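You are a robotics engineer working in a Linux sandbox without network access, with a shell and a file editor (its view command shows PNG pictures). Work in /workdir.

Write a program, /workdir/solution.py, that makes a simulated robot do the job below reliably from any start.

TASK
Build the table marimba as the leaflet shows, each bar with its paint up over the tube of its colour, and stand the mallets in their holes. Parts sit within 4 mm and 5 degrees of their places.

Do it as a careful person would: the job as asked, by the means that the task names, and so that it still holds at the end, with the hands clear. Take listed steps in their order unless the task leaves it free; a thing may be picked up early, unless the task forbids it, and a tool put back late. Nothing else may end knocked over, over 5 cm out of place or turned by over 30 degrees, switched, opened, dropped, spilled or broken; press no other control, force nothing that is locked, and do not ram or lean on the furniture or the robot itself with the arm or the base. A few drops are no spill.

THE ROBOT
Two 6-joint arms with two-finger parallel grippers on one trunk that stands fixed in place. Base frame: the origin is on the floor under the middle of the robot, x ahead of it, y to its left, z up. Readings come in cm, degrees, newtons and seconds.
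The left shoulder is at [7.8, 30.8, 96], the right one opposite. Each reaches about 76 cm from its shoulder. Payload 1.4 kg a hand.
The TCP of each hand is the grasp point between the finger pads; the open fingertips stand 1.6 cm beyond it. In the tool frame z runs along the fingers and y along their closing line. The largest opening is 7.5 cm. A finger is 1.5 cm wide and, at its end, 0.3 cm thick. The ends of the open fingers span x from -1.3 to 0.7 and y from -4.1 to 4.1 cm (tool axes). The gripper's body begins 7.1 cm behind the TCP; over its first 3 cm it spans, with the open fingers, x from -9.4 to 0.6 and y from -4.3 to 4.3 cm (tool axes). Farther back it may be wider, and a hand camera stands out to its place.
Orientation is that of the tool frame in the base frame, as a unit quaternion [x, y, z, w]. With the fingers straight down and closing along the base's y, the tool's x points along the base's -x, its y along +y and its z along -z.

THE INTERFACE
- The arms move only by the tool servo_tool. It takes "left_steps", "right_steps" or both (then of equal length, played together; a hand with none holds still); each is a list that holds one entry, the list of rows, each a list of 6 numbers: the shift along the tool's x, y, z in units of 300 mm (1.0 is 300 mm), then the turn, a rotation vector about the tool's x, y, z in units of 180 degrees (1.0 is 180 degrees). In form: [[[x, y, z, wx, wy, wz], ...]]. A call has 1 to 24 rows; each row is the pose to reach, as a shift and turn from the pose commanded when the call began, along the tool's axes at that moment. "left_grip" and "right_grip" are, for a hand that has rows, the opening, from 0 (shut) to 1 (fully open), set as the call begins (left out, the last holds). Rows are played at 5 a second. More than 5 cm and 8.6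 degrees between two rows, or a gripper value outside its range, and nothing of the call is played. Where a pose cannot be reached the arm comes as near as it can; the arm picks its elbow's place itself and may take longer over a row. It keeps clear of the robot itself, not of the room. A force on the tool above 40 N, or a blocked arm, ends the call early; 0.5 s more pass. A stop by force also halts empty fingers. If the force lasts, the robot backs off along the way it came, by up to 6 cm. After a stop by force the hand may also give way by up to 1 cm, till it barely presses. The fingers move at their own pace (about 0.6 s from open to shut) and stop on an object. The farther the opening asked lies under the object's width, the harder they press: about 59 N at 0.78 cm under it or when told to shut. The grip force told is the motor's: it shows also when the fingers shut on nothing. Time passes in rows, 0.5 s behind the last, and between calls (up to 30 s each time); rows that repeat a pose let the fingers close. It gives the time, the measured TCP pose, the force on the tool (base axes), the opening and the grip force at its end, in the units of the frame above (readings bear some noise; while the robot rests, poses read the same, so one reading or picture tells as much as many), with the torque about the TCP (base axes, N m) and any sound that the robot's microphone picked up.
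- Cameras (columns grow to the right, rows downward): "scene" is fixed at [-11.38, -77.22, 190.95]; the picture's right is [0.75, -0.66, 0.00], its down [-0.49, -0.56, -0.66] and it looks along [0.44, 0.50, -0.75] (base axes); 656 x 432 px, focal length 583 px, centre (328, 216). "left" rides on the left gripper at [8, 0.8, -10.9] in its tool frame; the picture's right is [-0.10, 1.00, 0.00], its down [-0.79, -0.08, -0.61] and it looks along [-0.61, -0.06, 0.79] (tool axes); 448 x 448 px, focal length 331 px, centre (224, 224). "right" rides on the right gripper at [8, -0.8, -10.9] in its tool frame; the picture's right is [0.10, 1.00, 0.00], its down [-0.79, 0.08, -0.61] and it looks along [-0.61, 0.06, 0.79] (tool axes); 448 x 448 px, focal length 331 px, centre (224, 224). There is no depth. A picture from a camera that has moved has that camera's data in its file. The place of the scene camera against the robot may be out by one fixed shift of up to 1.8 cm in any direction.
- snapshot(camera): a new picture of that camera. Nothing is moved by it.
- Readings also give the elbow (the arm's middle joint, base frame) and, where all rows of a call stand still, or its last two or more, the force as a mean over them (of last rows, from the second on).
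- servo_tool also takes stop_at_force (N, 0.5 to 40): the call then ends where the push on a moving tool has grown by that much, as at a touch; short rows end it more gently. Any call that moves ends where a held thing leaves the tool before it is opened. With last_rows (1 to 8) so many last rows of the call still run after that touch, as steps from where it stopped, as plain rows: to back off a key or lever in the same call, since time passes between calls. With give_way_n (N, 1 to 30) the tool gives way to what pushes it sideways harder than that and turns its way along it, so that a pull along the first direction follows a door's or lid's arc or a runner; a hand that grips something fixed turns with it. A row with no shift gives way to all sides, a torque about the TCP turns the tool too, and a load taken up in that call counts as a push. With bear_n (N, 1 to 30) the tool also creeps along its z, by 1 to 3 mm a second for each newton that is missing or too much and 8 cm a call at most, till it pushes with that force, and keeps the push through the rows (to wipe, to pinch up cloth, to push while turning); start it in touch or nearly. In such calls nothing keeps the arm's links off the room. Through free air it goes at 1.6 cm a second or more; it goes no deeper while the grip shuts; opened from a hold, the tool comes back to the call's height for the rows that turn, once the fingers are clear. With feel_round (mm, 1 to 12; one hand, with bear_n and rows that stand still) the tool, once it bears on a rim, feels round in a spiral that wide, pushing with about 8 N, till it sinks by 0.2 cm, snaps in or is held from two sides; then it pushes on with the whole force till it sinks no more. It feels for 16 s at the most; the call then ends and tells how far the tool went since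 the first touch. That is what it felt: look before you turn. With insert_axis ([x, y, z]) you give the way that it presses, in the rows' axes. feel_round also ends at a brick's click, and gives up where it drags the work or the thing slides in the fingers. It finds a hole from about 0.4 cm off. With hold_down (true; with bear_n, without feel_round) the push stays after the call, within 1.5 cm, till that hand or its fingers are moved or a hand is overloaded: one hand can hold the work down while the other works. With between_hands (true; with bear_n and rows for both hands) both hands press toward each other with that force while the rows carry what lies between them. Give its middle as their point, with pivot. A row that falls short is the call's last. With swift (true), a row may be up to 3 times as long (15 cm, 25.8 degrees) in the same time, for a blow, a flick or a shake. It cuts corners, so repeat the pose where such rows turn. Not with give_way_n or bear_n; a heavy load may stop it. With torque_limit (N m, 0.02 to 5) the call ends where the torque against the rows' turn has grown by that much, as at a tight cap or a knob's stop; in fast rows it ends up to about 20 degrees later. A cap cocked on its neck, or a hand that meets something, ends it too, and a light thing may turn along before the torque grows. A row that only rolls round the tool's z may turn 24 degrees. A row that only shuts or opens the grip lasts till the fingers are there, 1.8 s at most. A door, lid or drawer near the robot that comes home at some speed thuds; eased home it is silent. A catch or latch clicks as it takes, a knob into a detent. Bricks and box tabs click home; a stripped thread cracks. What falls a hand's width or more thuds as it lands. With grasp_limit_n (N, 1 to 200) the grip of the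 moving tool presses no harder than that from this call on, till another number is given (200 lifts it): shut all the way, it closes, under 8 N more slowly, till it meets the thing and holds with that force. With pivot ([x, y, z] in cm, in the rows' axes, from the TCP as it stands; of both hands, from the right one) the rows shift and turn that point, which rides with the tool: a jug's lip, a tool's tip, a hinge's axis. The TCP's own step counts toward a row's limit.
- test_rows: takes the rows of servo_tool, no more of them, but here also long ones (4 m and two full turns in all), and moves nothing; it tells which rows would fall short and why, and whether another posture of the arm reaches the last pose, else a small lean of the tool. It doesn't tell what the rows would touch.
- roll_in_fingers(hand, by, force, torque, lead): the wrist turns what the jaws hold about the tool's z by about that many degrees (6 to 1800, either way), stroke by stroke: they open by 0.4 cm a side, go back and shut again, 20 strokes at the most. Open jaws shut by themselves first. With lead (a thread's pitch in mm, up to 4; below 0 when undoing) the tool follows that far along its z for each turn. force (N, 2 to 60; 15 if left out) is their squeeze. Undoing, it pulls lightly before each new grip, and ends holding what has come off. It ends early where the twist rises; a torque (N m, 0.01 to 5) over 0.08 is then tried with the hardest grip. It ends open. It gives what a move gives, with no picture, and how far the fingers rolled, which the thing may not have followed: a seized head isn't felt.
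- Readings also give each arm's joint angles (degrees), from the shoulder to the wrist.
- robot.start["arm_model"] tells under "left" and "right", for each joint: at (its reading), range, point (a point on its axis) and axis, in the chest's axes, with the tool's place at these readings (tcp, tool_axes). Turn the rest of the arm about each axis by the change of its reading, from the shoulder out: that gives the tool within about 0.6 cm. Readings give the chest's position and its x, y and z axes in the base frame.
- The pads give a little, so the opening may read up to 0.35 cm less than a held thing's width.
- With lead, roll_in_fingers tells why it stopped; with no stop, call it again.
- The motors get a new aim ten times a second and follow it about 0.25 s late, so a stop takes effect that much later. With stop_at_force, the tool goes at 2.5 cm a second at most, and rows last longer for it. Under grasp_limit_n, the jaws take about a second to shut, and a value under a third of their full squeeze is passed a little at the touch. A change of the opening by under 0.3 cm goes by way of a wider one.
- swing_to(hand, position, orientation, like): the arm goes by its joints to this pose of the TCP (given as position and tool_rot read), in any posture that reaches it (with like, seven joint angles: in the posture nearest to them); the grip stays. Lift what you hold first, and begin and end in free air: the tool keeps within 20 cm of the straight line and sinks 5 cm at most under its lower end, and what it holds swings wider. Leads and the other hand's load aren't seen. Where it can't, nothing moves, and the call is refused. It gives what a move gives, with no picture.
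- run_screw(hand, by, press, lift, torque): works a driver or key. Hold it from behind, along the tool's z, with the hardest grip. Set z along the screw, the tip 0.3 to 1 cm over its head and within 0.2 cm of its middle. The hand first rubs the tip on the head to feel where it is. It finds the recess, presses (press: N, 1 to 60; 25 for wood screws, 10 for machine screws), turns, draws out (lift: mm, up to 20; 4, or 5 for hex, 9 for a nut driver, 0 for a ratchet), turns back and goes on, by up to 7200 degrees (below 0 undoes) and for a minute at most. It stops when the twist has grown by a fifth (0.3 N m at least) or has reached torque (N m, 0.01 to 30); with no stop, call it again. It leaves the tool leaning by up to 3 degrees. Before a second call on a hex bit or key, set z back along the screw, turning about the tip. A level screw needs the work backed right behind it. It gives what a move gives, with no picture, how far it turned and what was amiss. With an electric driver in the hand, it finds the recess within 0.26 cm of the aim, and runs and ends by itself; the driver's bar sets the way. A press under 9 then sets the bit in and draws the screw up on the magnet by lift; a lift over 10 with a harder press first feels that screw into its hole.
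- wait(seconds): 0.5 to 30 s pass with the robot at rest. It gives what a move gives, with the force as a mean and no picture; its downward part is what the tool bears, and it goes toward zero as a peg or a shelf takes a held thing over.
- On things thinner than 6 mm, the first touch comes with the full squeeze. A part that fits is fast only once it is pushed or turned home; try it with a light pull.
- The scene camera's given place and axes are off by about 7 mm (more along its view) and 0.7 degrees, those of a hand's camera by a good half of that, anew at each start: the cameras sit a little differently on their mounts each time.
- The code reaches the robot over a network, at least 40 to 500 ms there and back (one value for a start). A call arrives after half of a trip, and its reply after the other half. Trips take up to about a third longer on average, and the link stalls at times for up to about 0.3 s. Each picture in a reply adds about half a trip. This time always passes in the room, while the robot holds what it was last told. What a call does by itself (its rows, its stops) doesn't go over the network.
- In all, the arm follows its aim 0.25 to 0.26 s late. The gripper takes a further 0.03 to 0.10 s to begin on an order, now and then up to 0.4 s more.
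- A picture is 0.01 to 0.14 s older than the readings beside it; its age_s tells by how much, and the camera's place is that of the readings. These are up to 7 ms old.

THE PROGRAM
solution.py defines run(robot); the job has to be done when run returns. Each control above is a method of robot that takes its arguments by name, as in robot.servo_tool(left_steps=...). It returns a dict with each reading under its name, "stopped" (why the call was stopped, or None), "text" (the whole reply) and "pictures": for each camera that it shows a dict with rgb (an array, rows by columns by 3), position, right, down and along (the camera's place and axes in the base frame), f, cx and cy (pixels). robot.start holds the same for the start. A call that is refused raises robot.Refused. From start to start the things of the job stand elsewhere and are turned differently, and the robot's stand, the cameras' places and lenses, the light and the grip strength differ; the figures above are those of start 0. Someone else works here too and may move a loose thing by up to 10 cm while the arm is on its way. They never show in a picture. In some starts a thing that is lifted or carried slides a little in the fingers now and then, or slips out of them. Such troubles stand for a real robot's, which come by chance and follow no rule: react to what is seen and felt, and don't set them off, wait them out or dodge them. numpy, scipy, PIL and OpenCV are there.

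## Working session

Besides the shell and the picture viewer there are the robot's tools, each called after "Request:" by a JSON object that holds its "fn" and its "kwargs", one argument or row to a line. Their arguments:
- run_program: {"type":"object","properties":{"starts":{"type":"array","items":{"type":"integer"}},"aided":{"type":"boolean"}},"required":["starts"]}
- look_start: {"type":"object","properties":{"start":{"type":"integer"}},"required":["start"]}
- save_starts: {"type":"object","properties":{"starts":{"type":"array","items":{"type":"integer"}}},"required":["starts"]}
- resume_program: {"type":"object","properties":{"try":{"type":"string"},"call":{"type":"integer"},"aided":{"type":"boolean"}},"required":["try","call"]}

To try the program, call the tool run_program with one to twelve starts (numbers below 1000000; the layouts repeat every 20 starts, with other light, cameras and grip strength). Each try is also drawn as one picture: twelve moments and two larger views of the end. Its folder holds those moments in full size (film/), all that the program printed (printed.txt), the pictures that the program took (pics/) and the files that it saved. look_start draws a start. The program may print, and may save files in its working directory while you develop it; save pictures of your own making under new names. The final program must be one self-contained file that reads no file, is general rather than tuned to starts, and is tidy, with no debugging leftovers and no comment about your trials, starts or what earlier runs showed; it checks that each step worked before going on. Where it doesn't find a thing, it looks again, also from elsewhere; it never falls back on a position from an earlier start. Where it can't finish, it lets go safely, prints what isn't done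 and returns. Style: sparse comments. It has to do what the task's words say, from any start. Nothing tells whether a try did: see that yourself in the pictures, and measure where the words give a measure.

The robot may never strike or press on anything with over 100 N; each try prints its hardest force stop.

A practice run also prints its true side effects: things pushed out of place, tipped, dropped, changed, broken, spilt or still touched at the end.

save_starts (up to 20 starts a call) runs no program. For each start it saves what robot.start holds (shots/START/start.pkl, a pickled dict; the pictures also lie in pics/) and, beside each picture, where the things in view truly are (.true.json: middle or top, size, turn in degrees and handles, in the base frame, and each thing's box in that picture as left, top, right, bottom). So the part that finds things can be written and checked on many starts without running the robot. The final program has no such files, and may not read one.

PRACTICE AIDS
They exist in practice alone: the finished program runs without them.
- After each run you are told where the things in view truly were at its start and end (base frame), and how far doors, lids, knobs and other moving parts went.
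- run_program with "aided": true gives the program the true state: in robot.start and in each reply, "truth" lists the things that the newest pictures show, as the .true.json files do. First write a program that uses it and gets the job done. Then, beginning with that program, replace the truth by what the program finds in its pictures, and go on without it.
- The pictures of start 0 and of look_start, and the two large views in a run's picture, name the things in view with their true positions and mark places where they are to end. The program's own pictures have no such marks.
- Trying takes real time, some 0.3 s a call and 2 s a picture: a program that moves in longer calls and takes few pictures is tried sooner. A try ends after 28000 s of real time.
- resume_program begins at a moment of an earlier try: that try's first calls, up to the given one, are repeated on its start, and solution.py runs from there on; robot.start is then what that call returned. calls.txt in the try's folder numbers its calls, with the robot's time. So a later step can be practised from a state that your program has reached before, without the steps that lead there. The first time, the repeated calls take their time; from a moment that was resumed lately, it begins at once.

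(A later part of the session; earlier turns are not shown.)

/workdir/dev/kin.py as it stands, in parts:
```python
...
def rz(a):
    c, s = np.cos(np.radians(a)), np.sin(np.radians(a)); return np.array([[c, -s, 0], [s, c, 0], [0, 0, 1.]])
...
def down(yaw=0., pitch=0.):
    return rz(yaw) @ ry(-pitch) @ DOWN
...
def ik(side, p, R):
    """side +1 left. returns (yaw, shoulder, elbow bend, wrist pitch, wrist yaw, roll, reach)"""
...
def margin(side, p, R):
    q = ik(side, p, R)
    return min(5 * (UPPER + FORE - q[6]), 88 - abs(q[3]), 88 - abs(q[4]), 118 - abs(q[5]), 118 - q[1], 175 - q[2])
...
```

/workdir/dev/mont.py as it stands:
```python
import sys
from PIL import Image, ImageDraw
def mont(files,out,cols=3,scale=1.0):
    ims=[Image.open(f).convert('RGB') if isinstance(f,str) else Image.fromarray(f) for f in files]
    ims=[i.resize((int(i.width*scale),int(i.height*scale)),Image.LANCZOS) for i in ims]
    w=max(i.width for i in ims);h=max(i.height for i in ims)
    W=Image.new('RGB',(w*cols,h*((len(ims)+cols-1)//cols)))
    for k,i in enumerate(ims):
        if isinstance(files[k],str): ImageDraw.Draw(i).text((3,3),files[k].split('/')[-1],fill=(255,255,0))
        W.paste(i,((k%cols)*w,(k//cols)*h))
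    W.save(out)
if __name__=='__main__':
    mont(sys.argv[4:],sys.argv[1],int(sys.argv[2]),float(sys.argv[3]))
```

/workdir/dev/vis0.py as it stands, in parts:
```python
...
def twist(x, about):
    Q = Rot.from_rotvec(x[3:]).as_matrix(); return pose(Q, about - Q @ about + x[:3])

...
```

View /workdir/tmp/a.png

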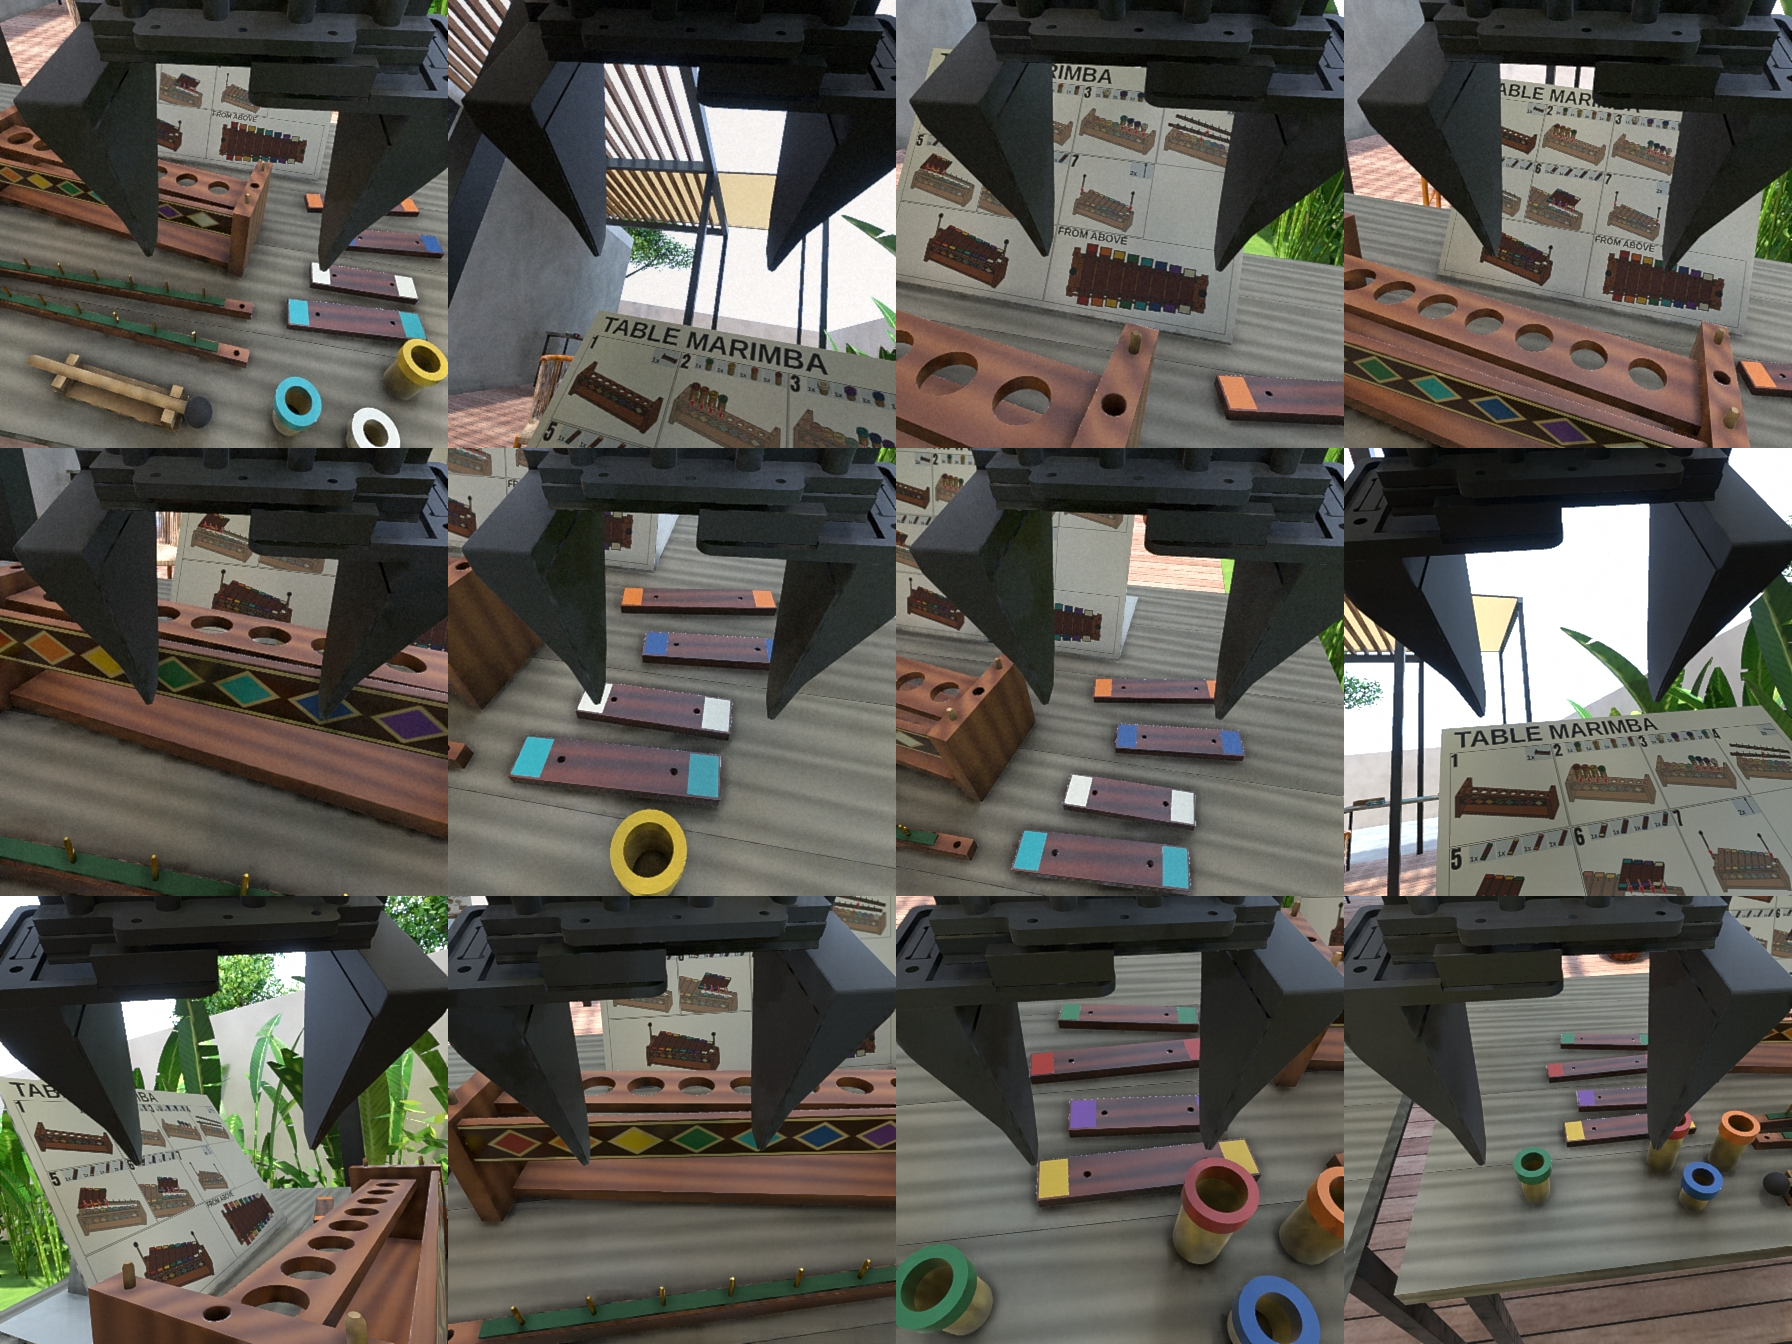

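```bash
cd /workdir/dev; cat > lay.py <<'E'
import json,glob,numpy as np
def layout(k):
    T={}
    for f in glob.glob(f'/workdir/shots/{k}/pics/*.true.json'):
        for t in json.load(open(f))['things']:
            T[(t['name'],tuple(t['centre']))]=t
    return list(T.values())
E
cat > r1.py <<'E'
from kin import *
from lay import layout
def mint(side,ps,h):
    for t in range(0,91):
        if all(margin(side,p,down(h,t))>3 for p in ps): return t
    return 99
for k in range(20):
    L=layout(k); f=[t for t in L if t['name']=='marimba frame'][0]; c=np.array([*f['centre'][:2],74.3]); yaw=f['yaw']+90; Q=rz(yaw)
    s=f'{k:2d} ({c[0]:.0f},{c[1]:3.0f},{yaw:3.0f}) bar '
    for i in range(8):
        d=(19-.8*i)/2-3
        ps=[c+Q@[-d,(3.5-i)*4.4,z] for z in(13.5,16.5)]
        a,b=mint(1,ps,yaw),mint(-1,ps,yaw); s+=f'{a:2d}/{b:2d} '
    s+=' rail '
    for side,x in((1,5.25),(-1,3.7)):
        p=c+Q@[x,side*15.4,15.8]; s+=f'{min(mint(side,[p],h) for h in range(-60,61,10))} '
    s+=' tube '
    for i,h in enumerate((7.9,7,6.2,5.9,5.2,4.7,4.2,3.9)):
        p=c+Q@[0,(3.5-i)*4.4,9.4+h+.5]; s+='%2d/%2d '%tuple(min(mint(side,[p],h) for h in range(-60,61,10)) for side in(1,-1))
    print(s)
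E
python r1.py
```

```text
 0 (63, -1, -9) bar 24/99 27/70 30/58 35/47 40/39 46/31 54/26 63/21  rail 51 35  tube 40/75 40/64 42/55 44/47 47/41 51/35 56/30 62/25 
 1 (63, -1,  6) bar 17/56 24/48 31/42 39/37 49/33 60/31 75/29 99/28  rail 41 43  tube 31/63 34/56 38/50 43/45 49/41 56/38 64/35 75/34 
 2 (62,  1,  4) bar 14/63 20/54 26/46 33/40 41/35 51/31 63/28 78/26  rail 39 41  tube 29/66 32/58 35/52 39/46 44/42 50/38 57/34 65/32 
 3 (63,  1,-10) bar 23/99 25/76 28/62 32/50 36/41 42/33 49/26 57/21  rail 49 34  tube 38/78 39/65 40/56 42/48 44/41 48/35 52/30 57/25 
 4 (65,  4,  9) bar 16/69 22/60 29/53 36/48 45/43 56/40 69/38 99/37  rail 40 53  tube 31/78 33/68 37/61 42/56 47/51 53/48 60/45 70/43 
 5 (63,  6, -4) bar 18/99 20/99 23/69 27/58 32/48 38/41 45/34 53/29  rail 44 42  tube 33/99 34/76 35/65 37/56 40/49 43/43 48/37 53/33 
 6 (62, -2,  3) bar 16/55 21/46 28/39 36/34 45/29 56/26 68/23 99/22  rail 39 37  tube 30/59 33/52 36/46 41/41 46/37 52/33 60/30 70/28 
 7 (64, -0, -8) bar 25/99 28/71 31/58 36/48 41/40 48/33 56/28 66/23  rail 51 37  tube 41/77 41/65 43/56 45/49 48/43 53/37 58/32 64/28 
 8 (58, 12, -2) bar  3/99  5/99  7/72 11/59 15/48 21/39 27/31 35/25  rail 29 37  tube 19/99 19/74 20/62 22/53 24/46 27/39 31/33 36/28 
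 9 (63,  0, -3) bar 21/77 25/63 29/53 35/45 41/38 49/32 58/28 70/25  rail 46 39  tube 36/73 37/63 40/55 43/48 47/43 52/38 57/33 65/30 
10 (62,  8, -8) bar 18/99 19/99 20/81 23/66 27/54 31/44 37/35 43/28  rail 43 39  tube 33/99 32/81 33/67 34/58 36/49 38/42 41/36 46/30 
11 (64, -2,-14) bar 30/99 32/78 35/63 38/51 42/41 48/33 54/26 62/20  rail 58 33  tube 46/79 46/66 47/56 49/48 51/41 54/35 59/29 64/24 
12 (63, -4, -7) bar 25/72 29/59 33/49 39/40 45/34 53/28 62/23 75/20  rail 51 34  tube 40/67 42/58 44/50 47/44 51/38 56/33 62/29 71/25 
13 (65, -1, 17) bar 18/47 28/43 39/40 51/38 65/36 83/36 99/37 99/38  rail 38 56  tube 29/60 34/55 40/51 46/49 54/47 63/45 75/45 99/45 
14 (66, -2,-14) bar 34/99 35/86 37/68 41/56 45/46 50/37 57/30 65/25  rail 62 37  tube 50/90 49/71 50/61 52/53 54/45 57/39 62/33 68/28 
15 (66,  0,  5) bar 24/68 30/59 36/52 44/46 53/42 63/39 78/36 99/35  rail 48 51  tube 38/75 40/66 44/59 49/54 54/50 61/46 70/43 85/41 
16 (61, -1,  3) bar 13/57 18/48 25/40 32/34 41/29 51/25 63/23 78/21  rail 37 36  tube 27/60 30/53 34/46 38/41 43/36 49/32 56/29 64/27 
17 (63,  2,  7) bar 15/62 21/54 28/47 35/42 45/37 55/34 68/32 99/30  rail 39 46  tube 29/68 32/61 36/54 41/49 46/45 52/41 59/38 69/36 
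18 (62, -3,  4) bar 18/53 24/45 31/39 39/34 49/30 60/27 74/25 99/24  rail 41 39  tube 31/59 34/52 38/46 43/42 49/37 56/34 64/31 75/29 
19 (61,  1,  5) bar 12/59 17/50 24/43 31/37 40/32 50/28 62/26 78/24  rail 36 40  tube 26/63 29/55 33/49 37/44 42/39 48/35 55/32 64/30 
```

```bash
cd /workdir/dev; df -h /workdir | tail -1; cat > v1.py <<'E'
import pickle,numpy as np,sys
from mont import mont
P=[pickle.load(open(f'../shots/{k}/start.pkl','rb')) for k in range(20)]
print(P[0].keys()); print({k:v for k,v in P[0]['pictures']['right'].items() if k!='rgb'})
mont([P[k]['pictures']['right']['rgb'][::-1,::-1].copy() for k in range(20)],'../tmp/a.png',5,.85)
L=[pickle.load(open(f'../runs/005_start{k}/log.pkl','rb')) for k in (0,4,7)]
mont([L[0][i]['pic']['rgb'][::-1,::-1].copy() for i in (11,13,15,16,18,20)],'../tmp/b.png',3,1.3)
E
python v1.py
```

```text
/dev/vda        252G  1.6G   80G   2% /
dict_keys(['stopped', 'text', 't', 'left_position', 'left_tool_rot', 'left_force', 'left_torque', 'left_width', 'left_gripper_force', 'left_joint angles', 'left_elbow', 'right_position', 'right_tool_rot', 'right_force', 'right_torque', 'right_width', 'right_gripper_force', 'right_joint angles', 'right_elbow', 'chest position', 'chest axes', 'pictures', 'arm_model'])
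{'position': array([ 20.72, -17.77, 110.65]), 'right': array([-0.0966,  0.9953,  0.0085]), 'down': array([0.7838, 0.0707, 0.617 ]), 'along': array([ 0.6134,  0.0663, -0.7869]), 'f': 331.4, 'cx': 224.0, 'cy': 224.0, 'age_s': 0.019}
```

View /workdir/tmp/a.png

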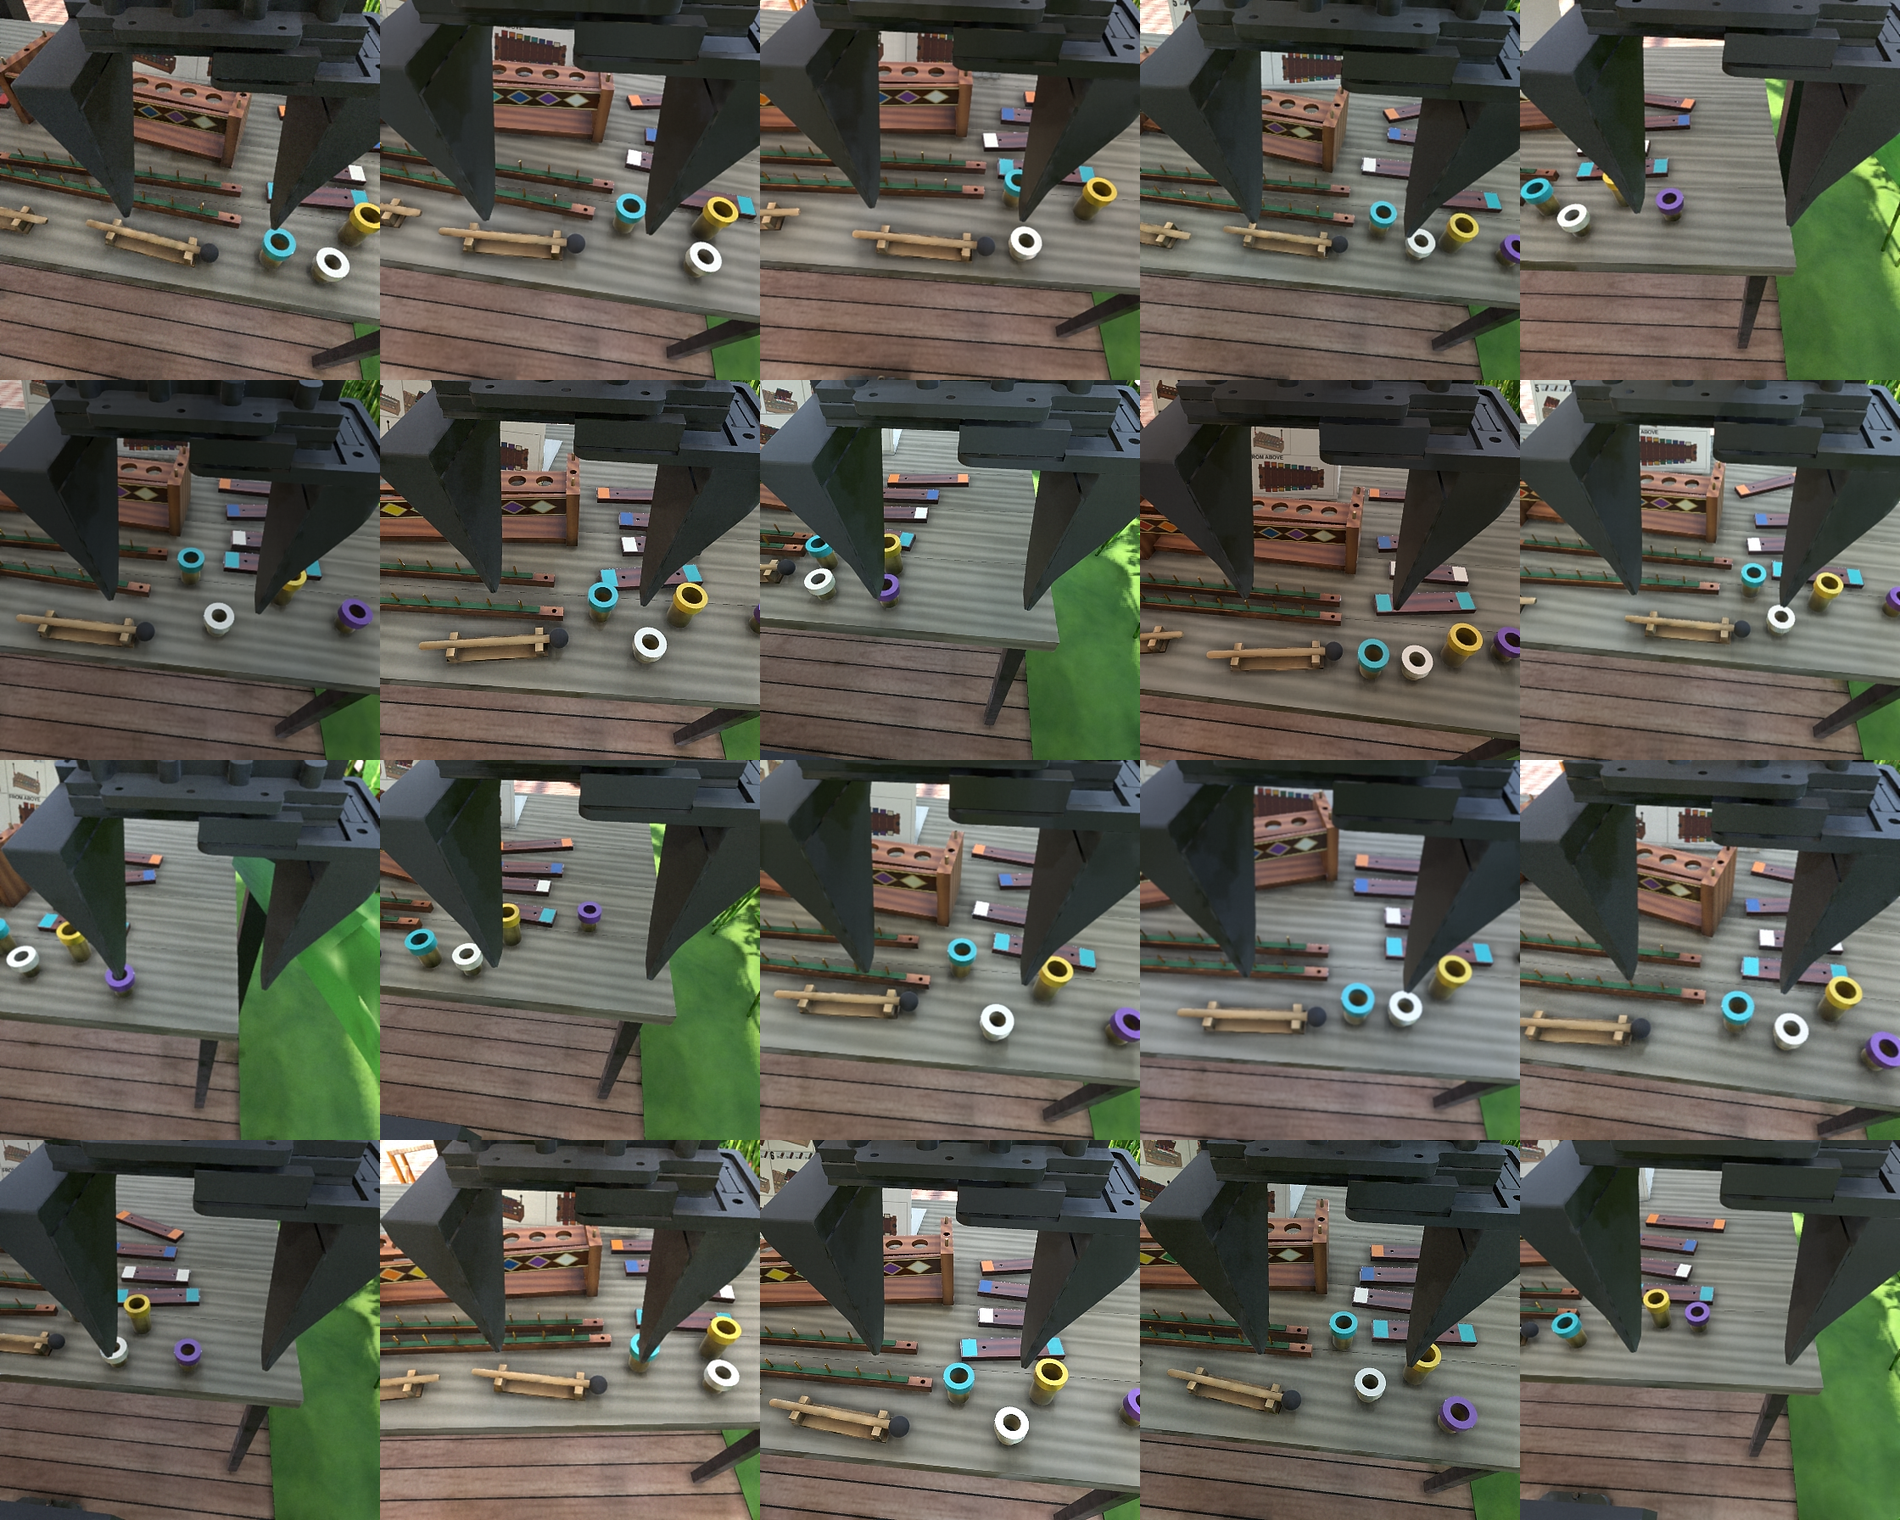

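View /workdir/tmp/b.png

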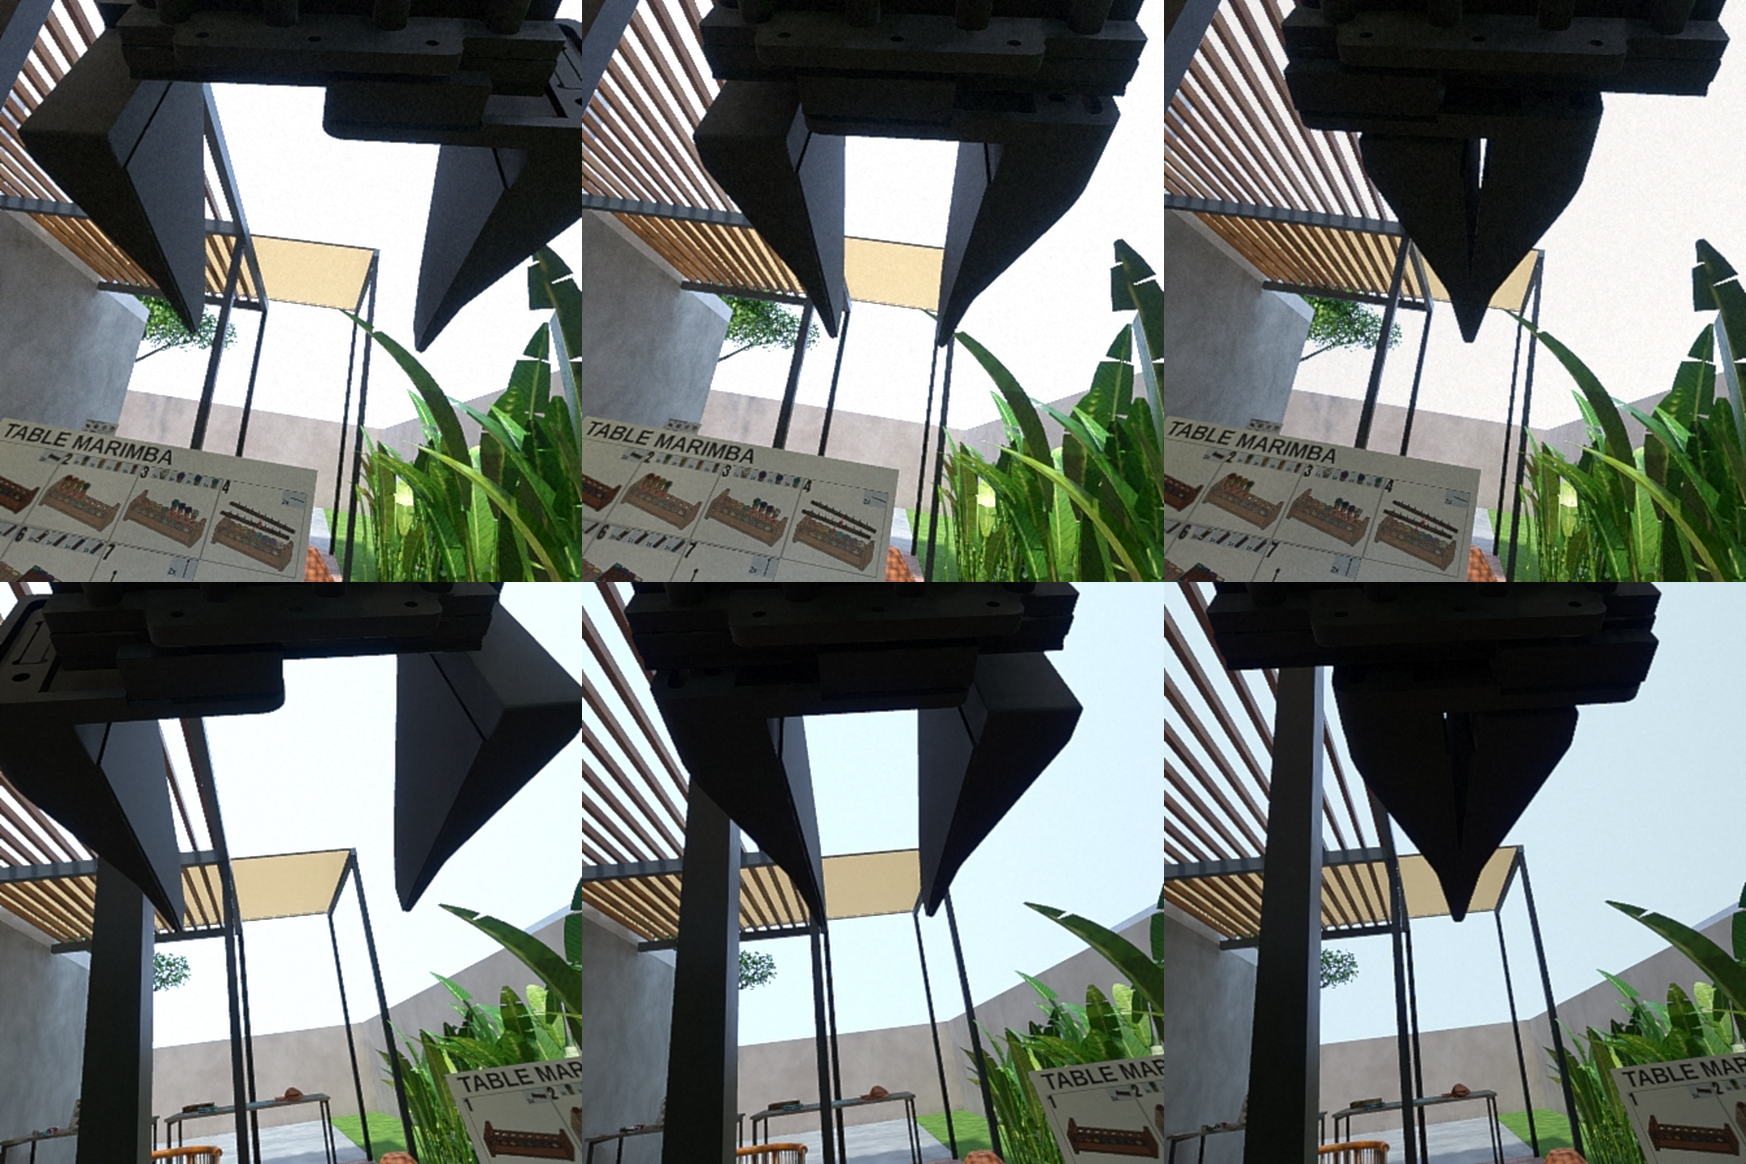

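```bash
mkdir -p /workdir/dev/src; cd /workdir/dev/src; cat > a_geo.py <<'E'
"""Builds the table marimba in the leaflet's order: tubes, rails, bars, mallets.

Lengths are in cm and angles in degrees. Poses are 4 x 4 matrices, or stacks of them.
"""
import itertools

import cv2
import numpy as np
from scipy.spatial import ConvexHull
from scipy.spatial.transform import Rotation

X, Y, Z = 0, 1, 2
RAD = np.pi / 180
RANDOM = np.random.default_rng(1)


# ---------------------------------------------------------------- poses

def shift(x=0.0, y=0.0, z=0.0):
    p = np.stack(np.broadcast_arrays(x, y, z), -1)
    T = np.zeros(p.shape[:-1] + (4, 4)) + np.eye(4)
    T[..., :3, 3] = p
    return T


def turn(axis, degrees):
    a, i, j = np.radians(degrees), (axis + 1) % 3, (axis + 2) % 3
    T = np.zeros(np.shape(a) + (4, 4)) + np.eye(4)
    T[..., i, i] = T[..., j, j] = np.cos(a)
    T[..., j, i], T[..., i, j] = np.sin(a), -np.sin(a)
    return T


def pose(rotation, position):
    T = shift(*np.moveaxis(np.asarray(position, float), -1, 0))
    T[..., :3, :3] = rotation.as_matrix()
    return T


def inv(T):
    return np.linalg.inv(T)


def place(T, points):
    return np.asarray(points, float) @ np.swapaxes(T[..., :3, :3], -1, -2) + (T[..., None, :3, 3] if T.ndim > 2 else T[:3, 3])


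def exp(twist):
    return pose(Rotation.from_rotvec(twist[..., 3:] * RAD), twist[..., :3])


def log(T):
    return np.concatenate([T[..., :3, 3], Rotation.from_matrix(T[..., :3, :3]).as_rotvec() / RAD], -1)


def adjoint(T):
    R = T[:3, :3]
    return np.block([[R, np.cross(T[:3, 3], R.T).T * RAD], [np.zeros((3, 3)), R]])


def norm(v):
    return np.linalg.norm(v, axis=-1)


def unit(v):
    return v / np.maximum(norm(v), 1e-9)[..., None]


def yaw_of(T):
    return np.arctan2(T[..., Y, X], T[..., X, X]) / RAD


def lean_of(T):
    return np.arccos(np.clip(T[..., Z, Z], -1, 1)) / RAD


def between(A, B, steps):
    """Poses on the straight way from A to B, at the fractions in steps."""
    return A @ exp(np.outer(steps, log(inv(A) @ B)))


def grid(*axes):
    return [a.ravel() for a in np.meshgrid(*axes, indexing='ij')]


DOWN = turn(Y, 180)


def reaching(heading, tilt):
    """Tool attitude with level jaws, the fingers leaning from straight down toward the heading."""
    return turn(Z, heading) @ turn(Y, -np.asarray(tilt, float)) @ DOWN


# ---------------------------------------------------------------- arm kinematics

UPPER, FORE, WRIST = 26.4, 25.22, 7.4
TOOL = DOWN @ shift(4.4, 0, 16.63)
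JOINT_AXES = (Z, Y, Y, Y, X, Z)
JOINT_LOW = np.array([-100, -40, 0, -74, -88, -118])
JOINT_HIGH = np.array([100, 118, 160, 101, 88, 118])
LINKS = (np.eye(4), shift(x=2), shift(z=UPPER), shift(z=FORE), DOWN @ shift(z=-WRIST), np.eye(4))


def joint_frames(base, q):
    frames, T = [], base
    for k, axis in enumerate(JOINT_AXES):
        T = T @ LINKS[k] @ turn(axis, q[..., k])
        frames.append(T)
    return frames + [T @ TOOL]


def forward(base, q):
    return joint_frames(base, q)[-1]


def inverse(base, T):
    """Joint angles for a tool pose, and the room left to the nearest limit (below 0: out of reach)."""
    W = inv(base) @ T @ inv(TOOL)
    yaw = np.arctan2(W[..., Y, 3], W[..., X, 3]) / RAD
    W = turn(Z, -yaw) @ W
    swing = -np.arcsin(np.clip(W[..., Y, Z], -1, 1)) / RAD
    pitch = np.arctan2(-W[..., X, Z], -W[..., Z, Z]) % (2 * np.pi)
    roll = np.arctan2(W[..., Y, X], W[..., Y, Y]) / RAD
    out, up = W[..., X, 3] - 2 - WRIST * np.sin(pitch), W[..., Z, 3] - WRIST * np.cos(pitch)
    span = np.hypot(out, up)
    bend = np.arccos(np.clip((span ** 2 - UPPER ** 2 - FORE ** 2) / (2 * UPPER * FORE), -1, 1))
    lift = np.arctan2(out, up) - np.arctan2(FORE * np.sin(bend), UPPER + FORE * np.cos(bend))
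    q = np.stack([yaw, lift / RAD, bend / RAD, (pitch - lift - bend) / RAD, swing, roll], -1)
    return q, np.minimum(np.minimum(q - JOINT_LOW, JOINT_HIGH - q)[..., [0, 1, 3, 4, 5]].min(-1),
                         np.minimum(5 * (UPPER + FORE - span), JOINT_HIGH[2] - q[..., 2]))

E
cat > ../t_geo.py <<'E'
import sys; sys.path.insert(0,'src')
import kin
from a_geo import *
base=shift(6,30,96)
for k in range(4):
    T=shift(50+k,10,85)@reaching(-20+9*k,30)@turn(Z,13*k)
    q,m=inverse(base,T); print(q.round(2),m,kin.ik(1,T[:3,3],T[:3,:3]).round(2),np.abs(forward(base,q)-T).max())
x=np.array([.01,.02,.03,.1,.2,.3]); print(log(T@exp(x)@inv(T)),adjoint(T)@x)
E
cd ..; python t_geo.py
```

```text
[-24.9   34.37  78.43  37.29   2.45   4.25] 58.098138528181664 [-24.9   34.37  92.2   23.52   2.45   4.25  40.  ] 3.552713678800501e-15
[-26.5   37.02  74.05  39.84   7.68   0.51] 52.01332119871001 [-26.5   37.02  87.82  26.07   7.68   0.51  41.22] 1.7763568394002505e-15
[-27.93  40.56  68.2   43.8   12.63  -3.17] 44.357085785357846 [-27.93  40.56  81.97  30.03  12.63  -3.17  42.75] 1.1102230246251565e-16
[-29.11  45.08  60.62  49.29  17.14  -6.72] 35.263832787006706 [-29.11  45.08  74.39  35.52  17.14  -6.72  44.57] 1.7763568394002505e-15
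[-0.37961025  0.48539786  0.17144675  0.16365824  0.24009579 -0.23573288] [-0.3809666   0.48486016  0.16995745  0.16365824  0.24009579 -0.23573288]
```

```bash
cd /workdir/dev; cat > v1.py <<'E'
import pickle,numpy as np,sys
from mont import mont
L=pickle.load(open('../runs/004_start0/log.pkl','rb'))
mont([L[i]['pic']['rgb'][::-1,::-1].copy() for i in (26,27,28,56,57,58)],'../tmp/a.png',3,1.45)
E
python v1.py
```

```text
(no output)
```

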